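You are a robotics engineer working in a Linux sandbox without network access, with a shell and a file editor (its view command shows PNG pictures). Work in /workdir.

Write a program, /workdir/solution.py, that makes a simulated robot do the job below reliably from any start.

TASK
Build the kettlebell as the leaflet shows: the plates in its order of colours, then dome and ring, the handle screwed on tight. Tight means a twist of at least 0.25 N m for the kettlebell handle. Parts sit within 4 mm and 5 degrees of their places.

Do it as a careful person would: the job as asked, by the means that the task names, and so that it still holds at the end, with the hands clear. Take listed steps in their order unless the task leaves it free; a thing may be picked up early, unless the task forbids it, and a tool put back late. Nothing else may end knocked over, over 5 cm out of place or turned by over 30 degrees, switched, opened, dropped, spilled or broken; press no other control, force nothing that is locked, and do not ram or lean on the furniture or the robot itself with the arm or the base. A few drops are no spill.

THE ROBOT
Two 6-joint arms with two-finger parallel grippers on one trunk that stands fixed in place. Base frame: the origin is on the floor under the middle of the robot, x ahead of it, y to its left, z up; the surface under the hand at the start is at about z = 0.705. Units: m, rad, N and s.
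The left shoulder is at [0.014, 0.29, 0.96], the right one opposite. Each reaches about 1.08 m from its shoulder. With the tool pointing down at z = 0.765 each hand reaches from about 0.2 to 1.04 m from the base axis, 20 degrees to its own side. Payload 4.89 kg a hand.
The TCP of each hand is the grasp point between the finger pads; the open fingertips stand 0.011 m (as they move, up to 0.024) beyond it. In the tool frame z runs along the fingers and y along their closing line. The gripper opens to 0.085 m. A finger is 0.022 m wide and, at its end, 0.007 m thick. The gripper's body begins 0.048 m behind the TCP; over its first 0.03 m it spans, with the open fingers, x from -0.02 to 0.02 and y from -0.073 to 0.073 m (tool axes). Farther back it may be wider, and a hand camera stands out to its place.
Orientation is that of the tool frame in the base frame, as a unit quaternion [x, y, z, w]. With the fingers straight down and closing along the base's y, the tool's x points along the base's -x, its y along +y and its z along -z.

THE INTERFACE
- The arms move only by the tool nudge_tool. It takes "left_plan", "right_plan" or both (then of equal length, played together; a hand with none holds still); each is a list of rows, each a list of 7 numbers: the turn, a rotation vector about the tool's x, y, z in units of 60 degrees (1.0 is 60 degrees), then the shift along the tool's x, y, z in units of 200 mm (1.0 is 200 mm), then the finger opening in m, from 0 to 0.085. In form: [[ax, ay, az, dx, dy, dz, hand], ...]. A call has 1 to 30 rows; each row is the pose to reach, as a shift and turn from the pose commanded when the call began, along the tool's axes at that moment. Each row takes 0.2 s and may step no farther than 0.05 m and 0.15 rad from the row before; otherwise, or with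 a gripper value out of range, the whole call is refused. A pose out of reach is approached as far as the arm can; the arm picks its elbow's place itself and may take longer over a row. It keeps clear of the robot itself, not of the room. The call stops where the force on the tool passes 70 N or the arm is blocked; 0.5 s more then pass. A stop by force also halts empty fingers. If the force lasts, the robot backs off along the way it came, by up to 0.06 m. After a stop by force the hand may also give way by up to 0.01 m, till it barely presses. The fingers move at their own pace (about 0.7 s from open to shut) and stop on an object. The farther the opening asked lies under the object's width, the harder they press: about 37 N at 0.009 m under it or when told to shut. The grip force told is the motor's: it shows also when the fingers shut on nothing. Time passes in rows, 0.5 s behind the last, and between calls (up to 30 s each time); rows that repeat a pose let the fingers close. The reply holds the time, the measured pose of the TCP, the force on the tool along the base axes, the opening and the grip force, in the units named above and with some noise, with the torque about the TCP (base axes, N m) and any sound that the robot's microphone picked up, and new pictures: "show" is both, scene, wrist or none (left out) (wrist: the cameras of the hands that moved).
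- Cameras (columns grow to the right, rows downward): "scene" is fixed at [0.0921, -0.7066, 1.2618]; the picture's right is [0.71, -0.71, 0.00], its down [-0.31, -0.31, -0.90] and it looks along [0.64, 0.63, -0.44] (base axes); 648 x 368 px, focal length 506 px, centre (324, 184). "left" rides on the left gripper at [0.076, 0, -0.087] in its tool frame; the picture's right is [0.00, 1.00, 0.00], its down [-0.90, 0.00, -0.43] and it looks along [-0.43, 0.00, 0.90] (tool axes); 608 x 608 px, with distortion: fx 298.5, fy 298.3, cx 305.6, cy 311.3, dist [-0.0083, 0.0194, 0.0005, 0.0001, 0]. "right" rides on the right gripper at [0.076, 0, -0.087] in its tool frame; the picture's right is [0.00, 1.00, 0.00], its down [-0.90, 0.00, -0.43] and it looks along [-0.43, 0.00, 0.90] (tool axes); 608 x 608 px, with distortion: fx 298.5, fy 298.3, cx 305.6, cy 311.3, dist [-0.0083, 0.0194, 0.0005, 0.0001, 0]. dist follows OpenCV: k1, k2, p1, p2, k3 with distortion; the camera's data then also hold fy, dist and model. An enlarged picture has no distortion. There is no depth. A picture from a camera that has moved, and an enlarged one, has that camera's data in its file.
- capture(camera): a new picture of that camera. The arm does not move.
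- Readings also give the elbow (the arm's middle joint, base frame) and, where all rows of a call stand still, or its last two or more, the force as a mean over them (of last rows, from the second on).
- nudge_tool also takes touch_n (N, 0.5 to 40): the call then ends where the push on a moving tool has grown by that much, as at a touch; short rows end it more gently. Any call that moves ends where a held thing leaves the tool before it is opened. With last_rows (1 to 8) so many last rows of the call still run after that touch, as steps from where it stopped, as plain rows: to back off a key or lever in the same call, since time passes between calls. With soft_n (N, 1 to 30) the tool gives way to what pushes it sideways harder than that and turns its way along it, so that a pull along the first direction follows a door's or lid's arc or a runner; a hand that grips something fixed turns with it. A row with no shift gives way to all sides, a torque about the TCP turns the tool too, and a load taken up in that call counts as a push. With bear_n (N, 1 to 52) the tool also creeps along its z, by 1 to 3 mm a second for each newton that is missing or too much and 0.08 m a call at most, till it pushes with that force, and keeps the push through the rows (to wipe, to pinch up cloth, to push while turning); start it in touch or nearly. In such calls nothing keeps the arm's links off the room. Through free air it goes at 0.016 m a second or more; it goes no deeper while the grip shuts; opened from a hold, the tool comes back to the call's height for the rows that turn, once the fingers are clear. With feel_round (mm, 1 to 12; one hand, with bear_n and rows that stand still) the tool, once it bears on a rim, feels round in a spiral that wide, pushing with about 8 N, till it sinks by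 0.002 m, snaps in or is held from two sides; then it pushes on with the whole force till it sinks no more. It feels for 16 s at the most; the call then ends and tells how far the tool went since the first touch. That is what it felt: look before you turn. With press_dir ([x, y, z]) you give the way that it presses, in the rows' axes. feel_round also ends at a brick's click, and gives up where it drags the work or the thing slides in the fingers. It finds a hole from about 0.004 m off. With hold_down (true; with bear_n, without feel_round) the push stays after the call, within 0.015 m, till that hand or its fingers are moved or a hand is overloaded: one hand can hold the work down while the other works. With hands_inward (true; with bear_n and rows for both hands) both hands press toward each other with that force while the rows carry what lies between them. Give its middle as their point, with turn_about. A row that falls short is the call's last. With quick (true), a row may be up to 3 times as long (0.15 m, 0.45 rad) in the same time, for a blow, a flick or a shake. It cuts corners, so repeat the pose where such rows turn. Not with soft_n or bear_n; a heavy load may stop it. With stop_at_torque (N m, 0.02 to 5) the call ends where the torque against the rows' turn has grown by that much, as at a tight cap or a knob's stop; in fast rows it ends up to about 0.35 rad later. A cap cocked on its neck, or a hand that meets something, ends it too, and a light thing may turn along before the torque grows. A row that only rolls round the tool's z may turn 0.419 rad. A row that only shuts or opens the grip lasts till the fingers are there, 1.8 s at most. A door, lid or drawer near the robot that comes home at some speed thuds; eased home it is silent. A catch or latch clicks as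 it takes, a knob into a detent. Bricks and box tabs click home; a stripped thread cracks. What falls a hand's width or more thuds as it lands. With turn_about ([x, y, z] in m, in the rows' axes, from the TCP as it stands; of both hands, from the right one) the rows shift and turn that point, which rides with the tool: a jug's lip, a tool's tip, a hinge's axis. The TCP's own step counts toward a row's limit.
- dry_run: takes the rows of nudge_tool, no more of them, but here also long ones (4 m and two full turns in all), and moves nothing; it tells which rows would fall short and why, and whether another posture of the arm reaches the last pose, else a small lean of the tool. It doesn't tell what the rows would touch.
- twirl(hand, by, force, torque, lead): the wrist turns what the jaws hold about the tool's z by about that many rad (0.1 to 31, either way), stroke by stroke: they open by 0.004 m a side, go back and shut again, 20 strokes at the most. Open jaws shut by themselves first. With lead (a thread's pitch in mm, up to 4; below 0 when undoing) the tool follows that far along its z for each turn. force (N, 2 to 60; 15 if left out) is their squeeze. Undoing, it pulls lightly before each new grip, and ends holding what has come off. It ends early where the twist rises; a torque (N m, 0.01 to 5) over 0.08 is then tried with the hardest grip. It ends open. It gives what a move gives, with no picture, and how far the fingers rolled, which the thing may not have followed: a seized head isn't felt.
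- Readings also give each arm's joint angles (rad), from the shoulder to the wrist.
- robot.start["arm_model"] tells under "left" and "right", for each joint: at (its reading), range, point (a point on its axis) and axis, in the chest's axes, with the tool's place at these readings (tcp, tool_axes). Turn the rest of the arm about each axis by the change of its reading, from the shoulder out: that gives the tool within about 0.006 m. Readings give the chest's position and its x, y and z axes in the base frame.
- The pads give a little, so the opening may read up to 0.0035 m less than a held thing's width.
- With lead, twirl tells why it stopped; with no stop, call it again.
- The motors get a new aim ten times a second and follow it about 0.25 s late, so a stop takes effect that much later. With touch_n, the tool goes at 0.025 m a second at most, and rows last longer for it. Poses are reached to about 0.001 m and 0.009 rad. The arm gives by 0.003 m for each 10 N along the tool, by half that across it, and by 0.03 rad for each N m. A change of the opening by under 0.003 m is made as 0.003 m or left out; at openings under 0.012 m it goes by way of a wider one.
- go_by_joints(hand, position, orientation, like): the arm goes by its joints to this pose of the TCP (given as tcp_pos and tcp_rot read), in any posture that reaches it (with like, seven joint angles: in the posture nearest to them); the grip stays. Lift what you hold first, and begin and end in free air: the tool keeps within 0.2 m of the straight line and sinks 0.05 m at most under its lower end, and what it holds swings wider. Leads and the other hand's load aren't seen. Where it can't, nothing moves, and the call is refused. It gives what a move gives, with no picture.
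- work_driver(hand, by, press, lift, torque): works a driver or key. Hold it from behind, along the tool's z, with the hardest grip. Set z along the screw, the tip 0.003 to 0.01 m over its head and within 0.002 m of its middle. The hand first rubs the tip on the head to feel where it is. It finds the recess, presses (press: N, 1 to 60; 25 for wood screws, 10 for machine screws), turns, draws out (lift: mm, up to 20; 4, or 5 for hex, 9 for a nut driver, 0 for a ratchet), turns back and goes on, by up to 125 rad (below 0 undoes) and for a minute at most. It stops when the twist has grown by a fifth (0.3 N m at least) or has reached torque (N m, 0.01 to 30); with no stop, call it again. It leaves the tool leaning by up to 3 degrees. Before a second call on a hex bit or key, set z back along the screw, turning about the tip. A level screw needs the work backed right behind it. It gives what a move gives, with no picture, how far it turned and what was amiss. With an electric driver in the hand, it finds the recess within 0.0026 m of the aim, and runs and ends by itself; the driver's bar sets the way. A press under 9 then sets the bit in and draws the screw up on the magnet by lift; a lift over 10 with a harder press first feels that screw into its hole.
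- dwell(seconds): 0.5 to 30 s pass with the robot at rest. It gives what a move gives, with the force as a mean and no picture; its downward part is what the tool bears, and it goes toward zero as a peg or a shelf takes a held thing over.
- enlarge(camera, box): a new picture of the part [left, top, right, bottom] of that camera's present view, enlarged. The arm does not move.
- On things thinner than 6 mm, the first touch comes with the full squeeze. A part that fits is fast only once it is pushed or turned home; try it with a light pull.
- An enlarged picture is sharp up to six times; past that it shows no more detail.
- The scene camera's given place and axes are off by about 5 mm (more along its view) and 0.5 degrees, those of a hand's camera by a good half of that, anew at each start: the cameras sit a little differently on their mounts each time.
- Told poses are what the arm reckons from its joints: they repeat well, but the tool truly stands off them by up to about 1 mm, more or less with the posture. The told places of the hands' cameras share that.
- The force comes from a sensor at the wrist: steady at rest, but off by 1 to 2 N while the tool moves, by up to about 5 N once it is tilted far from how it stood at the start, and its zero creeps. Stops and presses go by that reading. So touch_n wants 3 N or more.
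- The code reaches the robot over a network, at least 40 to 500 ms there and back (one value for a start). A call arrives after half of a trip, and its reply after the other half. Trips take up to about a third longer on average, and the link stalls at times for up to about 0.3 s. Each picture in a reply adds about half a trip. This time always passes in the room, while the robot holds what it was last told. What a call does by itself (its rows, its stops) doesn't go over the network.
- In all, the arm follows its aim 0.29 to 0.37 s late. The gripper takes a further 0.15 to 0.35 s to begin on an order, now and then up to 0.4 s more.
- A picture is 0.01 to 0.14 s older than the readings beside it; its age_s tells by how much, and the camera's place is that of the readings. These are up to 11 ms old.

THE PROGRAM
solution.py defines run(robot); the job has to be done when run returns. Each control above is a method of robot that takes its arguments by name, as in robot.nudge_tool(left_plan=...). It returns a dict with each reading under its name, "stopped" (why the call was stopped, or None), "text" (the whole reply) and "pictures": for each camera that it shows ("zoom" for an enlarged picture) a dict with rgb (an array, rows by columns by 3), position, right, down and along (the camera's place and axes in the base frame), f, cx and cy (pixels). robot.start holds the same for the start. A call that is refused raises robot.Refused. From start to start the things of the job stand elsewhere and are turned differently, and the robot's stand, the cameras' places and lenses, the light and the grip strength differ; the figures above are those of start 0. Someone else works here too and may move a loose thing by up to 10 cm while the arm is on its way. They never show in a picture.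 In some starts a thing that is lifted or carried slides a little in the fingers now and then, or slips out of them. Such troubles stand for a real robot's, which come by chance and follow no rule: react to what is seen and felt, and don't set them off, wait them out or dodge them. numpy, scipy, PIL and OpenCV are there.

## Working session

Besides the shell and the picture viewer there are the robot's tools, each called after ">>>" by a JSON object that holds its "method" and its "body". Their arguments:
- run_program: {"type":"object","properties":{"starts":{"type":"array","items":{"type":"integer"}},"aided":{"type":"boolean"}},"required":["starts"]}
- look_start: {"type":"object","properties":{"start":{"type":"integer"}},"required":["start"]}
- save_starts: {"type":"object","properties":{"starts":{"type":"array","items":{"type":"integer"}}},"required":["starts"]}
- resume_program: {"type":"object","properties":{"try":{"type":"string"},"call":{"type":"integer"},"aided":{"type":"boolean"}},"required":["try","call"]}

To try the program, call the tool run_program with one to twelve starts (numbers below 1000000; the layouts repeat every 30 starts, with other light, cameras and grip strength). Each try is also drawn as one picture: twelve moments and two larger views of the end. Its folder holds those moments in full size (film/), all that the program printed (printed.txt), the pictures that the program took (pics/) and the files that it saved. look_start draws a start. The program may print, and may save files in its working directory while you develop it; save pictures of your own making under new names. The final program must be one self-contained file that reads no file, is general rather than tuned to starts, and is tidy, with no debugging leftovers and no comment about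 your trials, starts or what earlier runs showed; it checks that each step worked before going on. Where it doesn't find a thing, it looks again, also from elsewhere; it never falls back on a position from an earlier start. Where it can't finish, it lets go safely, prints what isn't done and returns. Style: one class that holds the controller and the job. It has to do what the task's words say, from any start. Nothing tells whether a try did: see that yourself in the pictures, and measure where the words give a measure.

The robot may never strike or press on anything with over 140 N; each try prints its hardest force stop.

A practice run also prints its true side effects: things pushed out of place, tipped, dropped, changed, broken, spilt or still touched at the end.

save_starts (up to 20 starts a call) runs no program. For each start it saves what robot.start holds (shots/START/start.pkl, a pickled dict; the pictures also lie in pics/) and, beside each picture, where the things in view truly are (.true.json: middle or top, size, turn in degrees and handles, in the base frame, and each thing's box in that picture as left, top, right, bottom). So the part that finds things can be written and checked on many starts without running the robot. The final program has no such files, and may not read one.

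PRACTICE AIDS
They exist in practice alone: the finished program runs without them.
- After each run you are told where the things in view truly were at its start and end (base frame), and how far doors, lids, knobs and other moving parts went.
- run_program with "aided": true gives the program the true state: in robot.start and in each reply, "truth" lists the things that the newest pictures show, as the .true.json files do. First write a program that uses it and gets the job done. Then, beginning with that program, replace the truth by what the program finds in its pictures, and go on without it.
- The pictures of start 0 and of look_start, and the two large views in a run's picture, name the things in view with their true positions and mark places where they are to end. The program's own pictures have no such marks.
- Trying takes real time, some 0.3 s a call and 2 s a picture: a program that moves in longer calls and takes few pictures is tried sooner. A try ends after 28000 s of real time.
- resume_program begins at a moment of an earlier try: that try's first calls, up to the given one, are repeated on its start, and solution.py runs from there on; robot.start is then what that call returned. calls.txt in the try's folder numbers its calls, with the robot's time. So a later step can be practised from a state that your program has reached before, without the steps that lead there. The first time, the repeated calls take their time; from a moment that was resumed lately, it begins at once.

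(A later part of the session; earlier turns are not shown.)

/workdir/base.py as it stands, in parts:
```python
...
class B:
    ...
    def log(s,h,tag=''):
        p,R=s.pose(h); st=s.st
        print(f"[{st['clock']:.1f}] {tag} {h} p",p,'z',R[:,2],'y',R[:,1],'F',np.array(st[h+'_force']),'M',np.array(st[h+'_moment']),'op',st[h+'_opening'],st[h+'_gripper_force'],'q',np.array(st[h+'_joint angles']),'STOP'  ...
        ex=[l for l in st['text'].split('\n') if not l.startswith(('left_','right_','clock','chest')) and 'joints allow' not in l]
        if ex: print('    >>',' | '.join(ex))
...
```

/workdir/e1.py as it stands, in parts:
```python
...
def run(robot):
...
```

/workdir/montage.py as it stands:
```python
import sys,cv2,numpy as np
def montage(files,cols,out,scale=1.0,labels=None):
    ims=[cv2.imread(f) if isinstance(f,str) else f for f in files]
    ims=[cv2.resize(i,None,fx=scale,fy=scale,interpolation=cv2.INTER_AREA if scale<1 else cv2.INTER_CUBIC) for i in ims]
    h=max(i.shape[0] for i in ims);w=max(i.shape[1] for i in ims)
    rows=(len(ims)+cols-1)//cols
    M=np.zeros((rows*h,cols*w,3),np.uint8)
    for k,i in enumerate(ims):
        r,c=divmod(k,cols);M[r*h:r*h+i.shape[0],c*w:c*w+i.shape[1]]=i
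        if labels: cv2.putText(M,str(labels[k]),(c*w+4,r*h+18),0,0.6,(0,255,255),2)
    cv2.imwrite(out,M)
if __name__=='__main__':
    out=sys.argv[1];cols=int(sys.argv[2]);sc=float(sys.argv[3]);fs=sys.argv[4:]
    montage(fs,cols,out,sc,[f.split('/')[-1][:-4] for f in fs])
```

View /workdir/tmp/a.png

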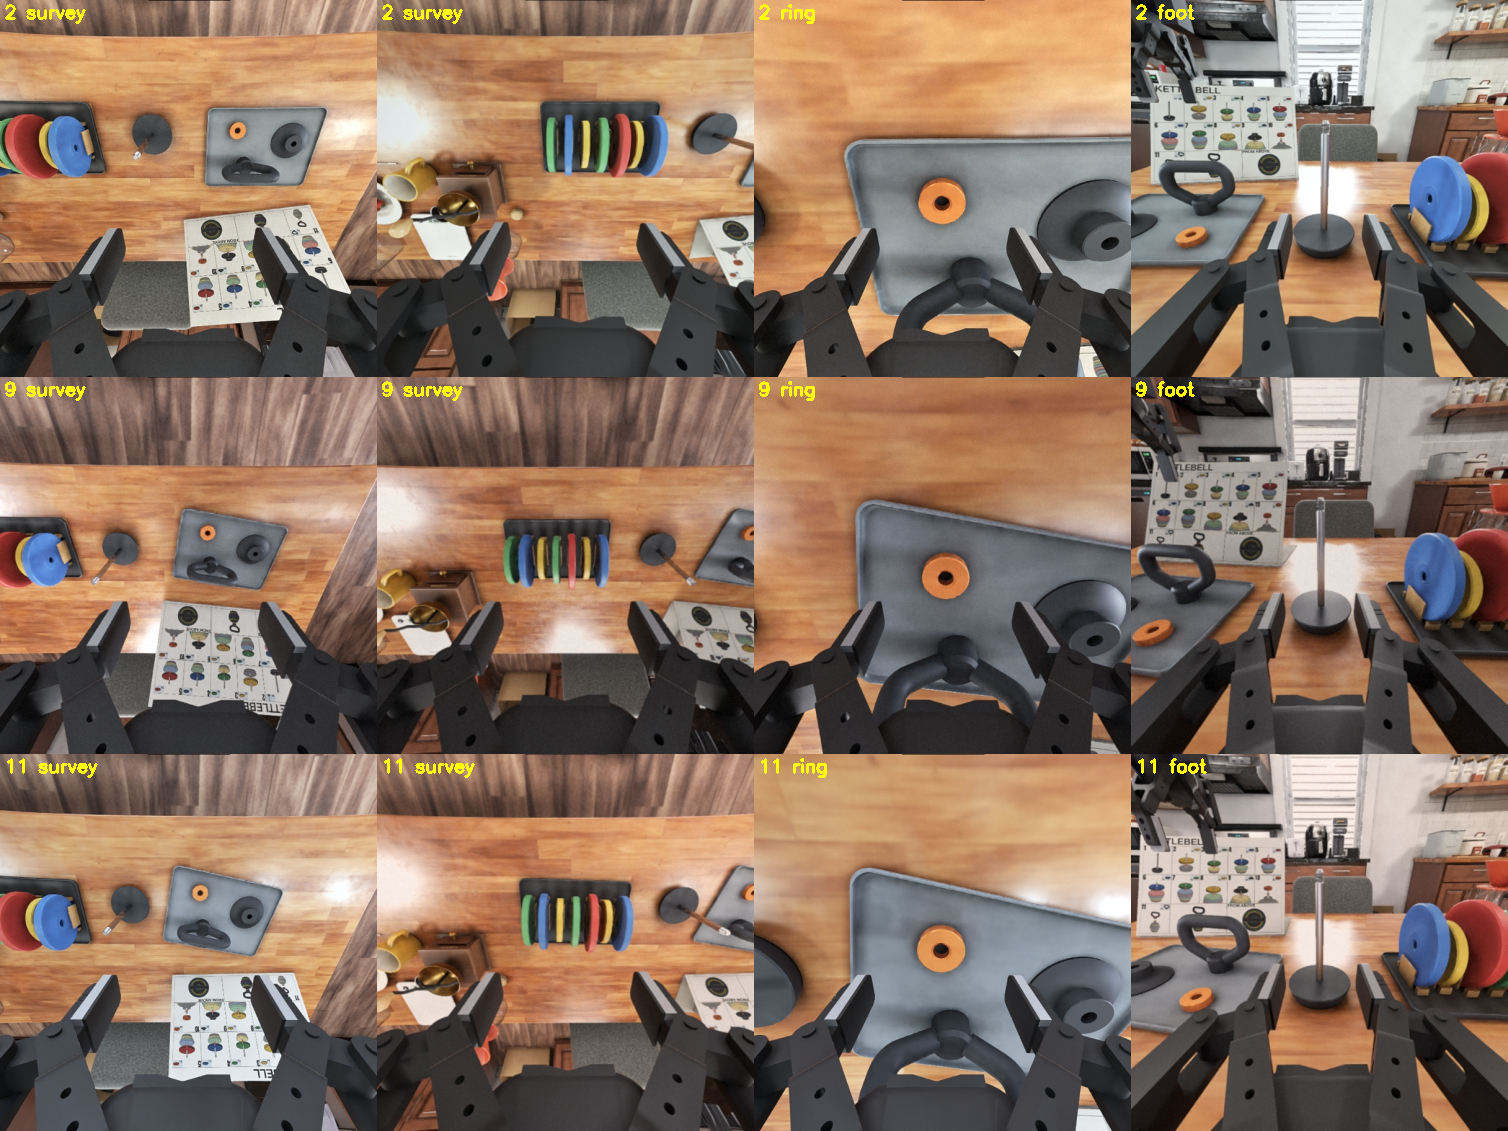

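View /workdir/tmp/b.png

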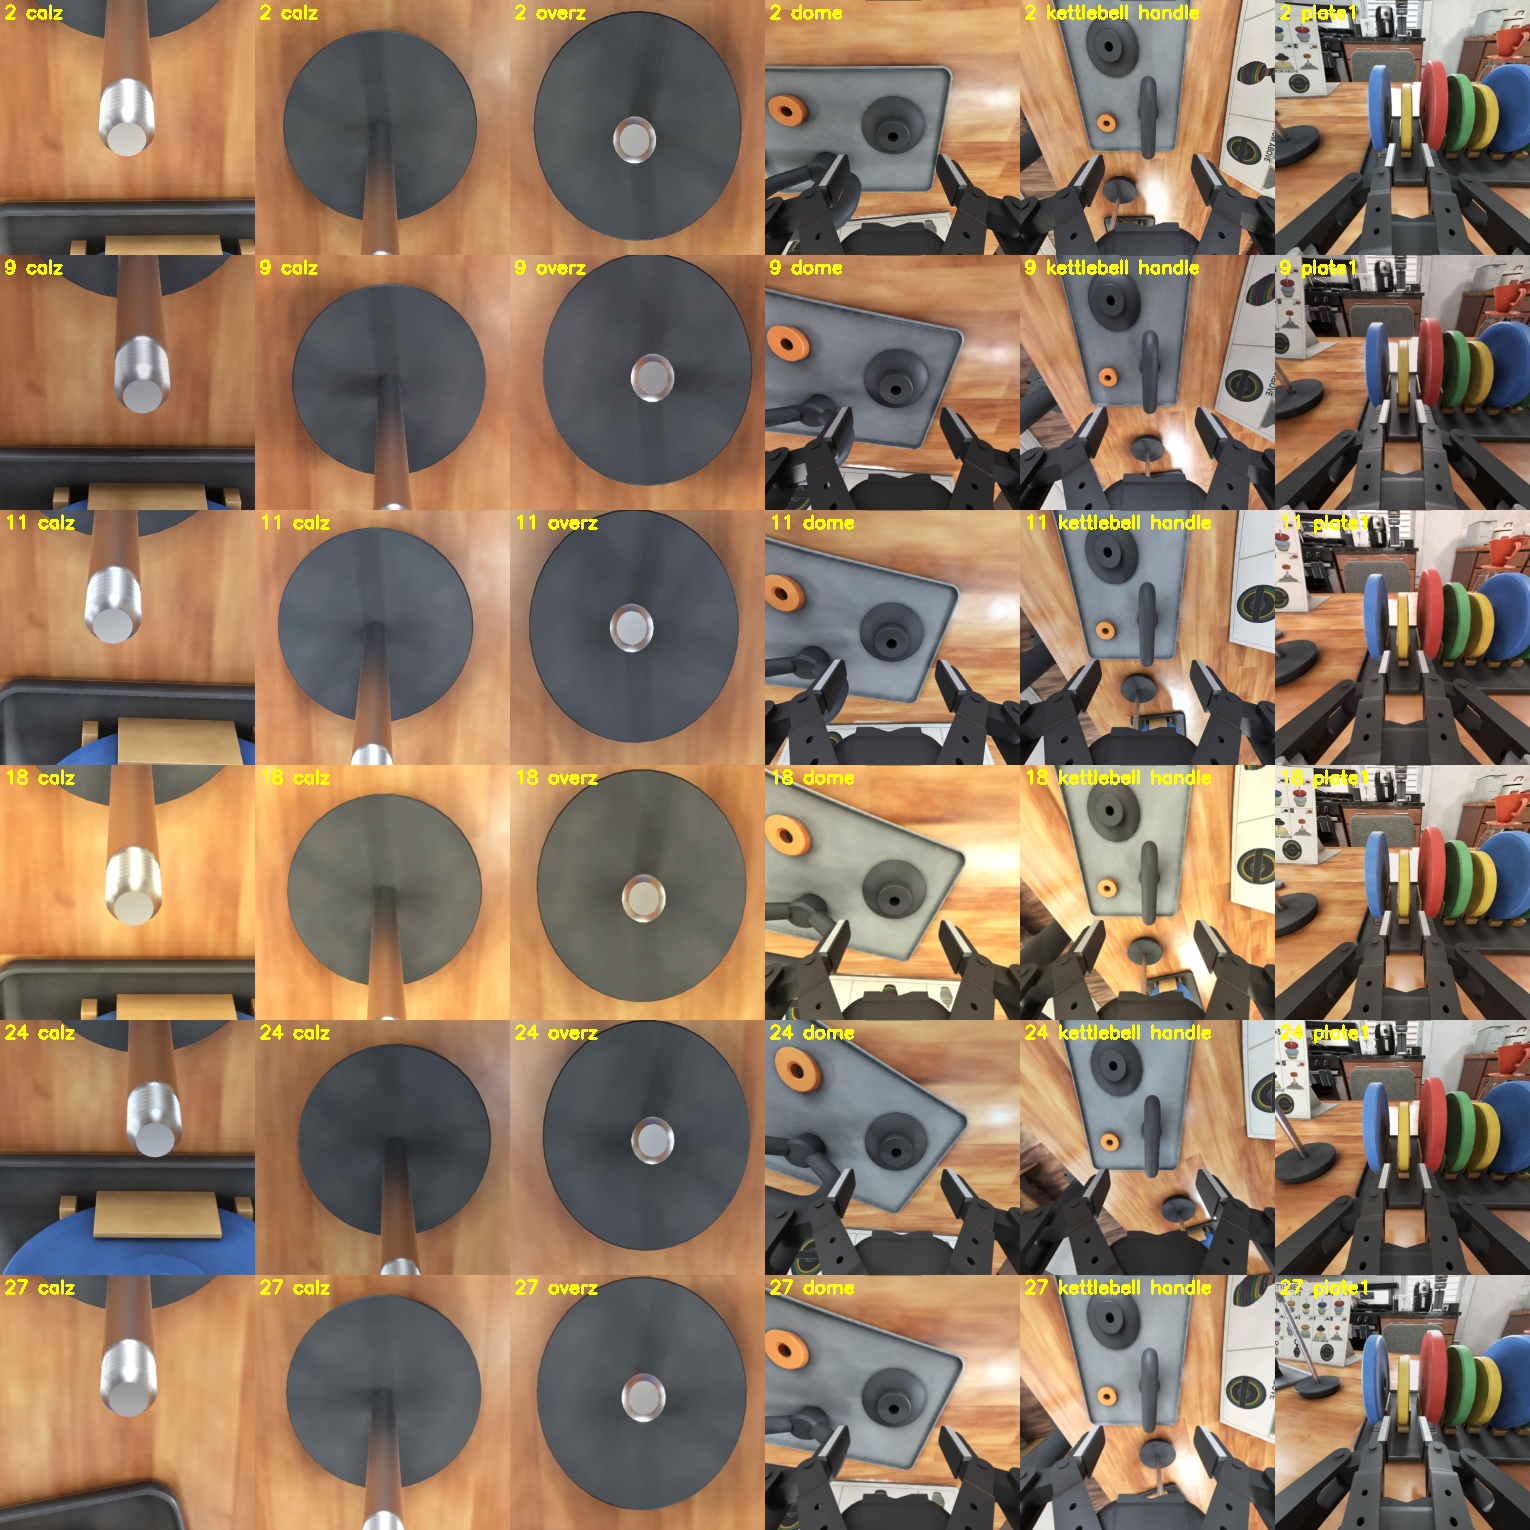

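```bash
cd /workdir; cat > vis.py <<'EOF'
import numpy as np, cv2
from scipy.spatial.transform import Rotation
from scipy.optimize import least_squares
from scipy.ndimage import gaussian_filter1d, map_coordinates
np.set_printoptions(precision=4,suppress=True,linewidth=160)
def turn(v): return Rotation.from_rotvec(v).as_matrix()
def lathe(*profile):
    a=np.linspace(0,2*np.pi,72,endpoint=False)
    return np.vstack([np.column_stack([r*np.cos(a),r*np.sin(a),np.full_like(a,z)]) for r,z in profile])
def mkview(pic,mount=np.zeros(6)):
    v=dict(pic); A=np.column_stack([pic['right'],pic['down'],pic['along']])
    v['eye']=np.asarray(pic['position'])+A@mount[:3]; v['axes']=A@turn(mount[3:]); return v
def project(view,P):
    c=(P-view['eye'])@view['axes']; z=np.maximum(c[...,2],0.01); x,y=c[...,0]/z,c[...,1]/z
    if 'dist' in view:
        k1,k2,p1,p2,k3=view['dist']; r=x*x+y*y; g=1+r*(k1+r*(k2+r*k3))
        x,y=x*g+2*p1*x*y+p2*(r+2*x*x),y*g+p1*(r+2*y*y)+2*p2*x*y
    return np.stack([view['f']*x+view['cx'],view.get('fy',view['f'])*y+view['cy']],-1)
def plate(r): return lathe((r-0.0015,-0.008),(r,-0.0065),(r,0.0065),(r-0.0015,0.008))
RAD={0.111:'yellow',0.127:'green',0.139:'blue',0.145:'red'}
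EOF
python3 - <<'EOF'
exec(open('/workdir/vis.py').read())
import pickle,json
def hs(rgb):
    r,g,b=rgb.reshape(-1,3).T; x=r-(g+b)/2;y=(g-b)*.866
    return np.degrees(np.arctan2(y,x)),np.hypot(x,y)/np.maximum(rgb.reshape(-1,3).max(1),1)
for st in range(30):
    d=pickle.load(open(f'shots/{st}/start.pkl','rb'));s=f'{st} '
    for c in ('left','right'):
        im=d['pictures'][c]['rgb'].astype(float); g=np.median(im[575:600,250:360].reshape(-1,3),0); s+=f'{c} {g} '
    if st in (2,9,11,18,24,27,0,3): print(s)
for st in (2,9,11,18,24,27):
    D,T=pickle.load(open(f'runs/010_start{st}/data.pkl','rb'))
    for k in (0,1,19):
        v=mkview(D[k][2]); im=v['rgb'].astype(float); g=np.median(im[580:600,270:340].reshape(-1,3),0)
        g0=np.median(D[1 if k else 0][2]['rgb'][580:600,270:340].reshape(-1,3),0)
        im=im*g0.mean()/g0; s=f'{st} {k} {g} '
        seen=set()
        for t in T.values():
            if t['name']=='weight plate' and k:
                r=t['size'][0]/2; n=RAD[t['size'][0]]; c=np.array(t['centre'])
                if n in seen or (k==19 and abs(c[1]-v['eye'][1])>0.09): continue
                seen.add(n); a=np.radians(t['yaw']+90); th=np.linspace(1.6,2.6,30)
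                P=c+r*np.column_stack([np.cos(th)*np.cos(a),np.cos(th)*np.sin(a),np.sin(th)])
            elif t['name']=='lock ring' and k==0:
                n='ring'; P=lathe((0.015,0.007))+t['centre']
            elif 'foot' in t['name']:
                n='wood'; P=lathe((0.075,-0.097))+t['centre']
            else: continue
            uv=np.round(project(v,P)).astype(int).clip(0,607); h,sa=hs(im[uv[:,1],uv[:,0]]); s+=f'| {n} {np.percentile(h,20):.0f}..{np.percentile(h,80):.0f} s{np.median(sa):.2f} '
        print(s)
EOF
```

```text
0 left [67. 68. 72.] right [58. 57. 56.] 
2 left [56. 56. 56.] right [58. 60. 61.] 
3 left [71. 70. 73.] right [70. 70. 72.] 
9 left [50. 51. 53.] right [43. 40. 40.] 
11 left [71. 74. 80.] right [59. 54. 54.] 
18 left [91. 87. 75.] right [75. 71. 66.] 
24 left [79. 83. 86.] right [65. 63. 61.] 
27 left [70. 72. 73.] right [55. 57. 58.] 
2 0 [61. 61. 62.] | wood 24..29 s0.44 | ring 28..29 s0.55 
2 1 [58. 60. 61.] | wood 24..29 s0.27 | blue -145..-144 s0.45 | yellow 36..39 s0.60 | red 4..5 s0.61 | green 114..117 s0.35 
2 19 [73.  76.5 77. ] | wood 22..28 s0.45 | red 3..21 s0.24 | green 115..124 s0.32 | yellow 47..48 s0.47 | blue -147..-145 s0.45 
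9 0 [50. 51. 54.] | wood 22..26 s0.48 | ring 25..25 s0.57 
9 1 [44. 42. 43.] | wood 23..29 s0.45 | blue -146..-144 s0.48 | yellow 47..48 s0.56 | red 3..4 s0.60 | green 125..127 s0.38 
9 19 [83. 81. 81.] | wood -142..30 s0.51 | red 3..5 s0.59 | green 116..126 s0.36 | yellow 48..57 s0.50 | blue -146..-144 s0.47 
11 0 [69. 73. 79.] | wood 22..28 s0.46 | ring 28..29 s0.53 
11 1 [65. 61. 62.] | wood 26..33 s0.33 | blue -149..-148 s0.43 | yellow 49..50 s0.51 | red 4..5 s0.55 | green 124..126 s0.33 
11 19 [62.  58.5 57. ] | wood -6..32 s0.45 | red 4..5 s0.55 | green 124..126 s0.34 | yellow 49..51 s0.53 | blue -147..-145 s0.46 
18 0 [97. 93. 80.] | wood 26..32 s0.41 | ring 42..44 s0.39 
18 1 [72. 68. 63.] | wood 25..31 s0.26 | blue -147..-146 s0.43 | yellow 53..56 s0.42 | red 3..4 s0.48 | green 132..135 s0.29 
18 19 [71. 66. 61.] | wood -147..33 s0.42 | red 3..5 s0.48 | green 132..136 s0.29 | yellow 54..56 s0.45 | blue -146..-145 s0.47 
24 0 [90. 94. 97.] | wood 23..27 s0.44 | ring 30..32 s0.51 
24 1 [62. 61. 59.] | wood 21..29 s0.28 | blue -146..-144 s0.46 | yellow 50..53 s0.49 | red 2..3 s0.54 | green 130..132 s0.34 
24 19 [55. 55. 53.] | wood -144..25 s0.46 | red 2..3 s0.54 | green 130..131 s0.34 | yellow 50..51 s0.51 | blue -144..-143 s0.50 
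27 0 [70. 72. 73.] | wood 24..28 s0.44 | ring 31..32 s0.51 
27 1 [52. 52. 52.] | wood 24..28 s0.25 | blue -147..-144 s0.44 | yellow 48..49 s0.47 | red 3..4 s0.55 | green 126..128 s0.35 
27 19 [83. 85. 87.] | wood -143..11 s0.46 | green 126..129 s0.34 | yellow 49..49 s0.49 | blue -145..-143 s0.47 
```

```bash
cd /workdir; cat >> vis.py <<'EOF'
HUES={'yellow':(51,13),'green':(126,40),'blue':(-146,30),'red':(3,13),'orange':(31,22)}
def field(view,kind):
    key='field_'+kind
    if key not in view:
        im=cv2.GaussianBlur(view['rgb'].astype(np.float32),(0,0),0.7)*view.get('gains',1)
        top=im.max(2)+8
        if kind=='dark': f=-np.log(top)
        elif kind=='pale': f=np.log(im.min(2)+8)
        else:
            r,g,b=np.moveaxis(im,2,0); x,y=r-(g+b)/2,(g-b)*0.866
            hue,width=HUES[kind]; off=(np.degrees(np.arctan2(y,x))-hue+180)%360-180
            f=np.minimum(np.hypot(x,y)/top/0.4,1.2)*np.exp(-(off/width)**2)
        view[key]=f.astype(np.float32)
    return view[key]
def sample(image,uv):
    return map_coordinates(image,[uv[...,1],uv[...,0]],order=1,cval=np.nan)
def outline(view,cloud,R,t,count=90):
    uv=project(view,cloud@R.T+t)
    hull=cv2.convexHull(uv.astype(np.float32),returnPoints=False)[:,0]; hull=np.append(hull,hull[0])
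    side=np.diff(uv[hull],axis=0); length=np.linalg.norm(side,axis=1)+1e-9; run=np.append(0,np.cumsum(length))
    at=(np.arange(count)+0.5)/count*run[-1]; k=np.searchsorted(run,at)-1; part=((at-run[k])/length[k])[:,None]
    points=cloud[hull[k]]*(1-part)+cloud[hull[k+1]]*part
    normals=side[k][:,::-1]*[1,-1]/length[k,None]
    if np.sum(normals*(uv[hull[k]]-uv.mean(0)))<0: normals=-normals
    return points,normals
def scale(view,t): return view['f']/max((t-view['eye'])@view['axes'][:,2],0.01)
def edges(view,kind,cloud,R,t,reach,sign=1):
    points,normals=outline(view,cloud,R,t); uv=project(view,points@R.T+t); px=scale(view,t)
    span=max(reach*px,2.5); steps=np.arange(-span-4,span+4,0.5)
    profile=sign*sample(field(view,kind),uv[:,None]+normals[:,None]*steps[:,None])
    seen=np.isfinite(profile).all(1); profile=np.nan_to_num(profile)
    blur=max(1.0,0.0002*px)
    drop=-gaussian_filter1d(profile,2*blur,axis=1,order=1,mode='nearest')*2*blur*2.5
    k=np.argmax(np.where(abs(steps)<=span,drop*(1-0.4*(steps/span)**2),-9),axis=1); i=np.arange(len(k))
    a,b,c=drop[i,k-1],drop[i,k],drop[i,k+1]
    shift=steps[k]+0.5*np.clip(0.5*(a-c)/np.minimum(a-2*b+c,-1e-6),-1,1)
    return dict(view=view,points=points,normals=normals,uv=uv+normals*shift[:,None],weight=np.clip(b/0.2,0,1)*seen*(b>0.04),px=px,seen=seen)
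def misfit(e,R,t,view=None):
    return np.sum((project(view or e['view'],e['points']@R.T+t)-e['uv'])*e['normals'],1)/e['px']
def fit(sights,place,guess,spread,reach,fine=0.0015):
    guess=np.asarray(guess,float); spread=np.asarray(spread,float); x=guess.copy()
    for r in np.geomspace(reach,fine,4):
        found=[edges(v,kind,cloud,*place(x),r,*rest) for v,kind,cloud,*rest in sights]; tol=r/5
        def cost(x):
            R,t=place(x); d=np.concatenate([misfit(e,R,t)/tol for e in found]); w=np.concatenate([e['weight'] for e in found])
            return np.append(np.sqrt(w*np.log1p(d*d))*np.sign(d),(x-guess)/spread)
        x=least_squares(cost,x,x_scale=spread,max_nfev=25).x
    R,t=place(x)
    good=np.concatenate([(abs(misfit(e,R,t))<max(fine/2,0.8/e['px']))*e['weight'] for e in found])
    return x,good.mean(),found
def search(view,kind,cloud,z,box,yaws=(0,),band=0.004,base=np.eye(3),keep=4):
    hits=[]; tile=0.1; g=np.arange(-tile/2,tile/2,band); grid=np.array([(a,b,0) for a in g for b in g])
    image=field(view,kind)
    for x in np.arange(box[0]+tile/2,box[1]+tile/2,tile):
        for y in np.arange(box[2]+tile/2,box[3]+tile/2,tile):
            t=np.array([x,y,z]); best=None
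            for yaw in yaws:
                R=turn([0,0,yaw])@base; points,normals=outline(view,cloud,R,t,32)
                uv=project(view,(points@R.T+t)+grid[:,None]); d=normals*band*scale(view,t)
                score=np.nan_to_num(np.clip(sample(image,uv-d)-sample(image,uv+d),-0.1,0.35)).mean(1)/0.35
                k=np.argmax(score)
                if best is None or score[k]>best[0]: best=(score[k],t+grid[k],yaw)
            hits.append(best)
    return sorted(hits,key=lambda h:-h[0])[:keep]
def upright(z): return lambda x:(turn([0,0,x[2]]) if len(x)>2 else np.eye(3),np.array([x[0],x[1],z]))
def draw(found,R,t,name=None):
    out=[]
    for e in found:
        im=e['view']['rgb'][...,::-1].copy(); im=cv2.resize(im,None,fx=2,fy=2,interpolation=cv2.INTER_CUBIC)
        uv=project(e['view'],e['points']@R.T+t)
        for p,q,w in zip(uv,e['uv'],e['weight']):
            cv2.circle(im,tuple(np.round(p*2+0.5).astype(int).tolist()),1,(0,255,0),-1)
            if w>0: cv2.circle(im,tuple(np.round(q*2+0.5).astype(int).tolist()),1,(255,0,255),-1)
        lo=np.maximum((uv.min(0)*2-30).astype(int),0); hi=(uv.max(0)*2+30).astype(int)
        c=im[lo[1]:hi[1],lo[0]:hi[0]]; s=400/max(c.shape[:2]); out.append(cv2.resize(c,None,fx=s,fy=s,interpolation=cv2.INTER_AREA if s<1 else cv2.INTER_CUBIC))
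    return out
def gains(pic):
    g=np.median(pic['rgb'][580:600,270:340].reshape(-1,3),0)+4; return (g.mean()/g).astype(np.float32)
EOF
cat > t1.py <<'EOF'
exec(open('/workdir/vis.py').read())
import pickle,time
from montage import montage
FOOT=lathe((0.044,0),(0.052,0.0205),(0.0505,0.022)); TIP=lathe((0.006,0.190),(0.00375,0.195))
ims=[]
for st in (2,9,11,18,24,27):
    D,T=pickle.load(open(f'runs/010_start{st}/data.pkl','rb'))
    G={'left':gains(D[0][2]),'right':gains(D[1][2])}
    def V(k,m=np.zeros(6)):
        v=mkview(D[k][2],m); v['gains']=G[D[k][1]]; return v
    foot=np.array([t for t in T.values() if 'foot' in t['name']][0]['centre'][:2])
    t0=time.time(); hits=search(V(0),'dark',FOOT,0.705,(0.5,1.0,-0.25,0.35)); 
    print(st,foot,[(round(h[0],2),h[1][:2].round(3).tolist()) for h in hits],round(time.time()-t0,2))
    obs=[];s=''
    for k,kind,cl in [(0,'dark',FOOT),(4,'dark',FOOT),(7,'dark',FOOT),(10,'dark',FOOT),(12,'dark',FOOT),(3,'pale',TIP),(6,'pale',TIP),(9,'pale',TIP),(12,'pale',TIP)]:
        if kind=='pale' and k!=12: cl=lathe((0.006,0.180),(0.006,0.190),(0.00375,0.195))
        x,q,f=fit([(V(k),kind,cl)],lambda x:(np.eye(3),x),[*foot,0.705],[0.01,0.01,0.003],0.007 if kind=='dark' else 0.005,0.0012 if kind=='dark' else 0.0008)
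        s+=f'{((x-[*foot,0.705])*1000).round(1)} {q:.2f} '; obs.append((k,f[0]))
        if st in(9,18) and k in(0,4,12,3): ims+=draw(f,np.eye(3),x)
    print('  ',s)
    def cost(x):
        d=np.concatenate([misfit(e,np.eye(3),np.array([x[6],x[7],0.705+x[9]])  ,mkview(e['view'],x[:6]))/0.0004 for k,e in obs]); w=np.concatenate([e['weight'] for k,e in obs])
        return np.concatenate([np.sqrt(w*np.log1p(d*d))*np.sign(d)*0.3,x[:3]/0.003,x[3:6]/0.005,[x[8],x[9]/0.0005]])
    r=least_squares(cost,[0]*6+[*foot,0,0],x_scale=0.001); x=r.x
    print('   mount',(x[:6]*1000).round(1),'foot err',((x[6:8]-foot)*1000).round(1),round(x[9]*1000,1),[round(np.median(abs(misfit(e,np.eye(3),np.array([x[6],x[7],0.705+x[9]]),mkview(e['view'],x[:6]))))*1000,2) for k,e in obs])
    pickle.dump(x,open(f'tmp/mount{st}.pkl','wb'))
    x,q,f=fit([(V(17),'dark',FOOT)],lambda x:(np.eye(3),x),[*foot,0.705],[0.01,0.01,0.003],0.007); print('   right',((x-[*foot,0.705])*1000).round(1),q)
    if st in(9,18): ims+=draw(f,np.eye(3),x)
montage(ims,4,'tmp/a.png')
EOF
python3 t1.py
```

```text
2 [0.685 0.124] [(np.float32(0.95), [0.684, 0.122]), (np.float32(0.44), [0.792, 0.302]), (np.float32(0.43), [0.656, -0.062]), (np.float32(0.43), [0.76, -0.062])] 0.09
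   [ 2.3 -1.9 -1.6] 0.88 [-1.1 -2.7 -1.1] 0.94 [ 2.9 -0.8 -1. ] 0.93 [ 1.   3.2 -0.7] 0.94 [ 1.3  3.4 -1. ] 1.00 [-0.3 -3.5 -2.4] 0.62 [ 4.1 -0.6 -1. ] 0.78 [ 0.9  4.1 -1.3] 0.75 [ 1.2  1.3 -3.5] 0.21 
   mount [ 0.1 -3.5 -2.2 -3.6  3.6 -1.4] foot err [0.2 0.3] -0.1 [np.float64(0.37), np.float64(0.1), np.float64(0.19), np.float64(0.24), np.float64(0.31), np.float64(0.54), np.float64(0.42), np.float64(0.13), np.float64(2.91)]
   right [-3.  -5.4  1.1] 0.742572
9 [0.794 0.017] [(np.float32(0.97), [0.788, 0.022]), (np.float32(0.6), [0.864, 0.266]), (np.float32(0.43), [0.748, -0.158]), (np.float32(0.43), [0.852, 0.246])] 0.1
   [-5.3  4.1  2.7] 0.90 [ 2.9 -2.7 -1. ] 0.94 [-0.1  1.3 -1.2] 0.94 [-4.4 -1.8 -1.5] 0.94 [-4.8 -2.3 -0.8] 0.91 [ 3.  -3.3 -0.2] 0.76 [ 1.4  1.3 -0.7] 0.75 [-3.7 -0.4 -0.7] 0.74 [-2.7 -0.6 -7.1] 0.24 
   mount [-3.5 -2.2 -0.9 -6.7  0.5 -5.2] foot err [-0.4 -2.1] -0.0 [np.float64(0.48), np.float64(0.3), np.float64(0.2), np.float64(0.25), np.float64(0.2), np.float64(0.15), np.float64(0.33), np.float64(0.23), np.float64(2.33)]
   right [-1.2 -0.4 -0.4] 0.6915318
11 [0.736 0.063] [(np.float32(0.97), [0.728, 0.062]), (np.float32(0.56), [0.812, 0.238]), (np.float32(0.47), [0.712, -0.118]), (np.float32(0.46), [0.82, 0.254])] 0.14
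   [-6.  -3.2  0.5] 0.90 [-3.6  3.1 -0.2] 0.94 [-3.1 -2.5 -0.3] 0.94 [ 2.7 -2.2 -0.4] 0.94 [ 2.2 -2.5 -0.3] 0.91 [-3.   2.3  0.1] 0.65 [-2.  -2.  -0.1] 0.76 [ 2.3 -1.3 -0.2] 0.80 [ 1.9 -2.3  0.1] 1.00 
   mount [ 1.6  1.   1.3 -4.5  5.8 -6.3] foot err [-0.4  0.5] -0.0 [np.float64(0.41), np.float64(0.13), np.float64(0.11), np.float64(0.14), np.float64(0.18), np.float64(0.15), np.float64(0.34), np.float64(0.13), np.float64(0.47)]
   right [-2.9  1.   4.6] 0.7352112
18 [0.628 0.068] [(np.float32(0.95), [0.628, 0.066]), (np.float32(0.47), [0.736, 0.262]), (np.float32(0.43), [0.696, -0.114]), (np.float32(0.38), [0.7, -0.114])] 0.14
   [ 0.2 -0.1 -0.8] 0.96 [ 1.1 -2.3  1.6] 0.94 [1.8 1.  1.2] 0.94 [-1.6  1.8  0.9] 0.94 [-2.   1.3  1.1] 1.00 [ 1.2 -2.5  0.9] 0.60 [2.7 1.2 1.9] 0.72 [-1.3  2.5  2.3] 0.68 [-1.6  1.7  2.6] 0.99 
   mount [-1.6 -3.7  1.2 -3.6  1.5 -3.1] foot err [-0.1 -0.2] 0.0 [np.float64(0.43), np.float64(0.2), np.float64(0.18), np.float64(0.25), np.float64(0.29), np.float64(0.27), np.float64(0.38), np.float64(0.31), np.float64(0.2)]
   right [-6.5 -2.1  1.5] 0.73333335
24 [0.745 0.038] [(np.float32(0.98), [0.744, 0.046]), (np.float32(0.85), [0.744, 0.05]), (np.float32(0.47), [0.804, 0.282]), (np.float32(0.46), [0.704, -0.11])] 0.13
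   [ 0.8  3.7 -6.9] 0.84 [ 6.3 -0.3 -3.9] 0.94 [ 0.2  4.5 -4.2] 0.92 [-4.8 -1.4 -4.3] 0.94 [-4.7 -1.7 -4.3] 0.92 [ 1.3 -0.5  1.1] 0.15 [ 1.6  2.6 -3. ] 0.19 [-4.5 -0.6 -3.9] 0.73 [-2.6 -0.9 -4.3] 0.20 
   mount [-4.9  0.7 -3.5 -4.3 -1.7  0.4] foot err [ 0.7 -0.9] -0.1 [np.float64(0.39), np.float64(0.1), np.float64(0.07), np.float64(0.07), np.float64(0.11), np.float64(7.89), np.float64(2.98), np.float64(0.14), np.float64(2.55)]
   right [-9.1 -0.7  4.9] 0.7430801
27 [0.72  0.144] [(np.float32(0.97), [0.716, 0.142]), (np.float32(0.86), [0.716, 0.15]), (np.float32(0.49), [0.7, -0.054]), (np.float32(0.46), [0.696, -0.05])] 0.14
   [-2.8  0.3 -3.5] 0.90 [0.5 1.4 0.2] 0.94 [-2.2  1.2  0. ] 0.94 [-2.  -1.  -0.1] 0.94 [-2.1 -1.5 -0. ] 0.94 [0.4 1.2 1.2] 0.66 [-1.7  1.2  0.6] 0.69 [-1.7 -0.7  1. ] 0.83 [-1.9 -1.5  1.8] 0.96 
   mount [-1.2  0.1  1.2 -3.1  0.5 -2. ] foot err [-0.7  0.1] -0.0 [np.float64(0.85), np.float64(0.12), np.float64(0.13), np.float64(0.19), np.float64(0.17), np.float64(0.24), np.float64(0.12), np.float64(0.35), np.float64(0.47)]
   right [-10.5   0.3   8.4] 0.71315986
```

View /workdir/tmp/a.png

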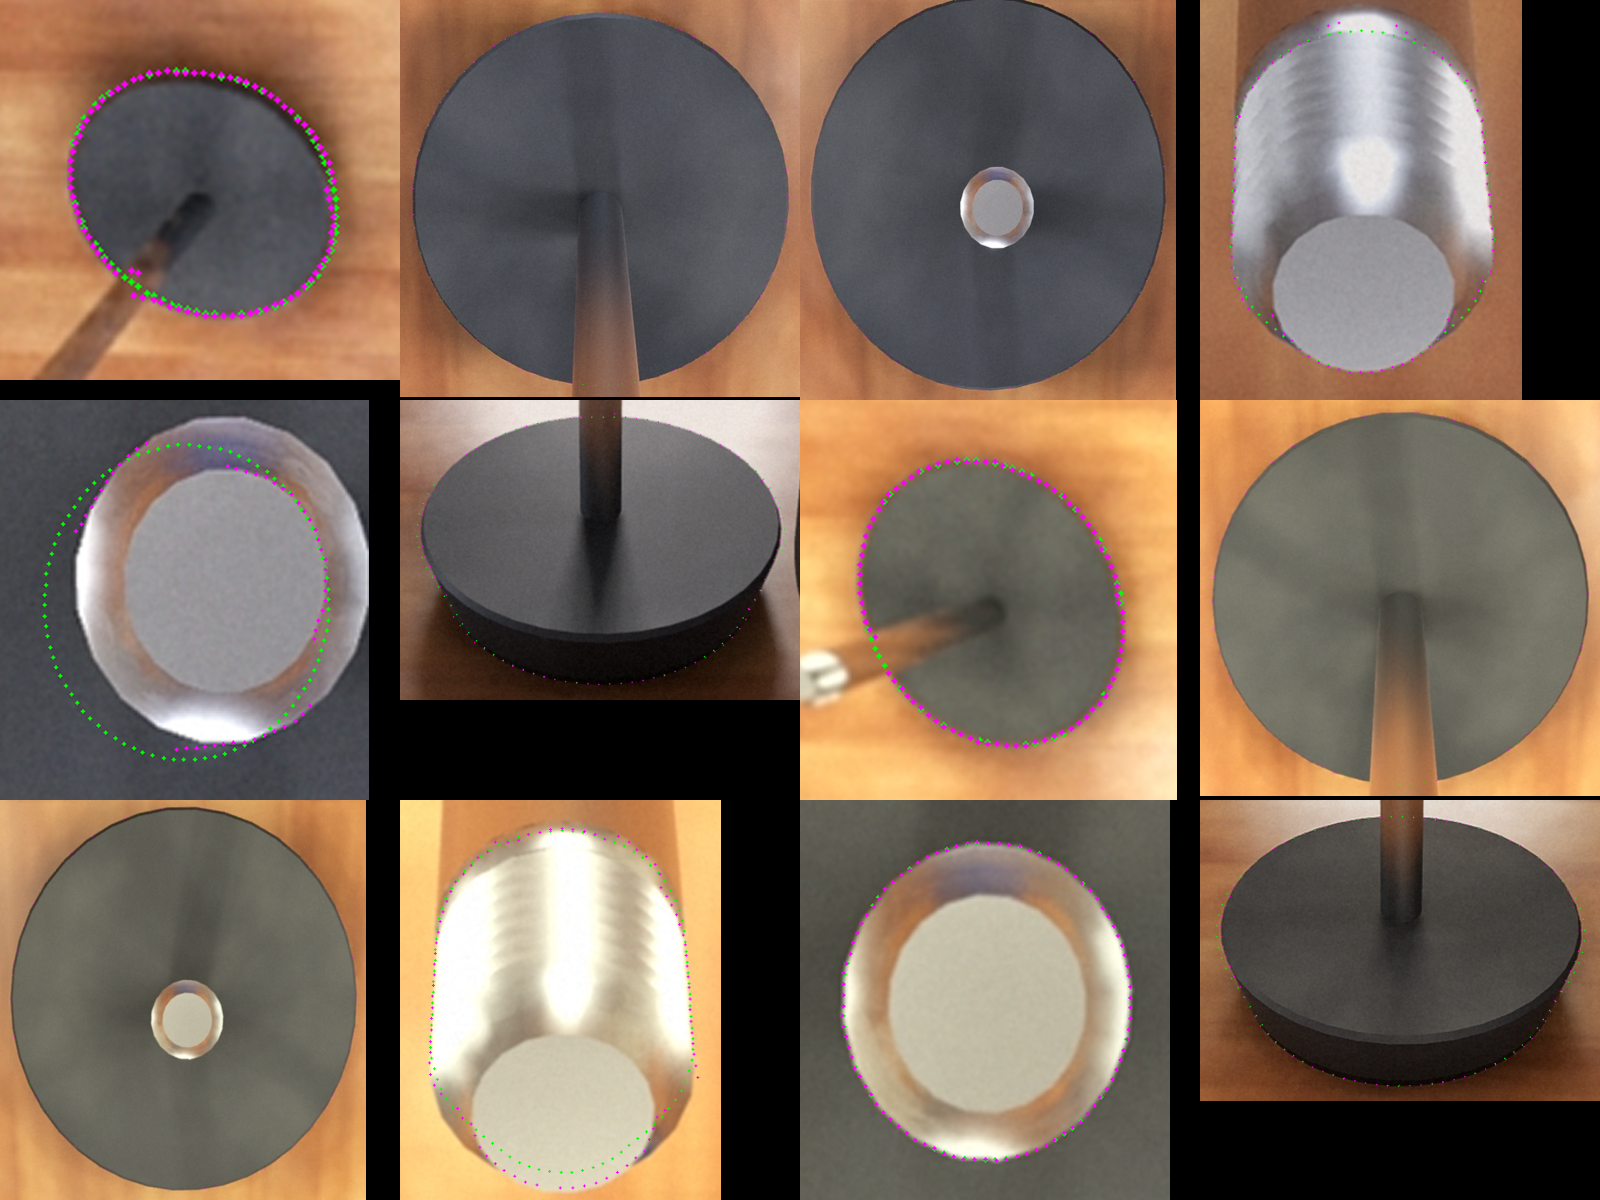

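```bash
cd /workdir; cat > t2.py <<'EOF'
exec(open('/workdir/vis.py').read())
import json
from montage import montage
def load(f):
    p=json.load(open(f+'.json')); p['rgb']=cv2.imread(f+'.png')[...,::-1].copy(); return mkview(p)
def rect(v,o,ax,w,h0,h1,s):
    a=np.arange(-w,w,1/s); b=np.arange(h1,h0,-1/s)
    P=o+ (a[None,:,None]*ax+b[:,None,None]*np.array([0,0,1.]))/1000
    uv=project(v,P).astype(np.float32); im=cv2.remap(v['rgb'][...,::-1].copy(),uv[...,0],uv[...,1],cv2.INTER_CUBIC)
    im=(255*(im/255.)**0.6).astype(np.uint8)
    for x in range(-w+w%10,w,10): cv2.line(im,(int((x+w)*s),0),(int((x+w)*s),9999),(0,255,0) if x else (0,0,255),1)
    for z in range(h0,h1,10): cv2.line(im,(0,int((h1-z)*s)),(9999,int((h1-z)*s)),(0,255,0),1); cv2.putText(im,str(z),(0,int((h1-z)*s)),0,0.4,(255,0,0))
    return im
d='runs/008_start3/pics/'
a=np.radians(-72)
v=load(d+'180_zoom'); print(v['eye'])
i1=rect(v,np.array([0.679,0.092,0.915]),np.array([np.cos(a),np.sin(a),0]),85,-40,130,4.5)
v=load(d+'152_zoom'); n=np.array([0.679,0.094,0])-v['eye']; ax=np.array([n[1],-n[0],0]); ax/=np.linalg.norm(ax)
i2=rect(v,np.array([0.679,0.094,0.9075]),ax,60,-20,40,6)
v=load(d+'170_zoom')
i3=rect(v,np.array([0.678,0.093,0.839]),ax,60,-10,70,5)
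montage([i1,np.vstack([i2,cv2.copyMakeBorder(i3,0,0,0,120,0)])],2,'tmp/a.png')
EOF
python3 t2.py
```

```text
[ 0.4859 -0.0988  0.9555]
```

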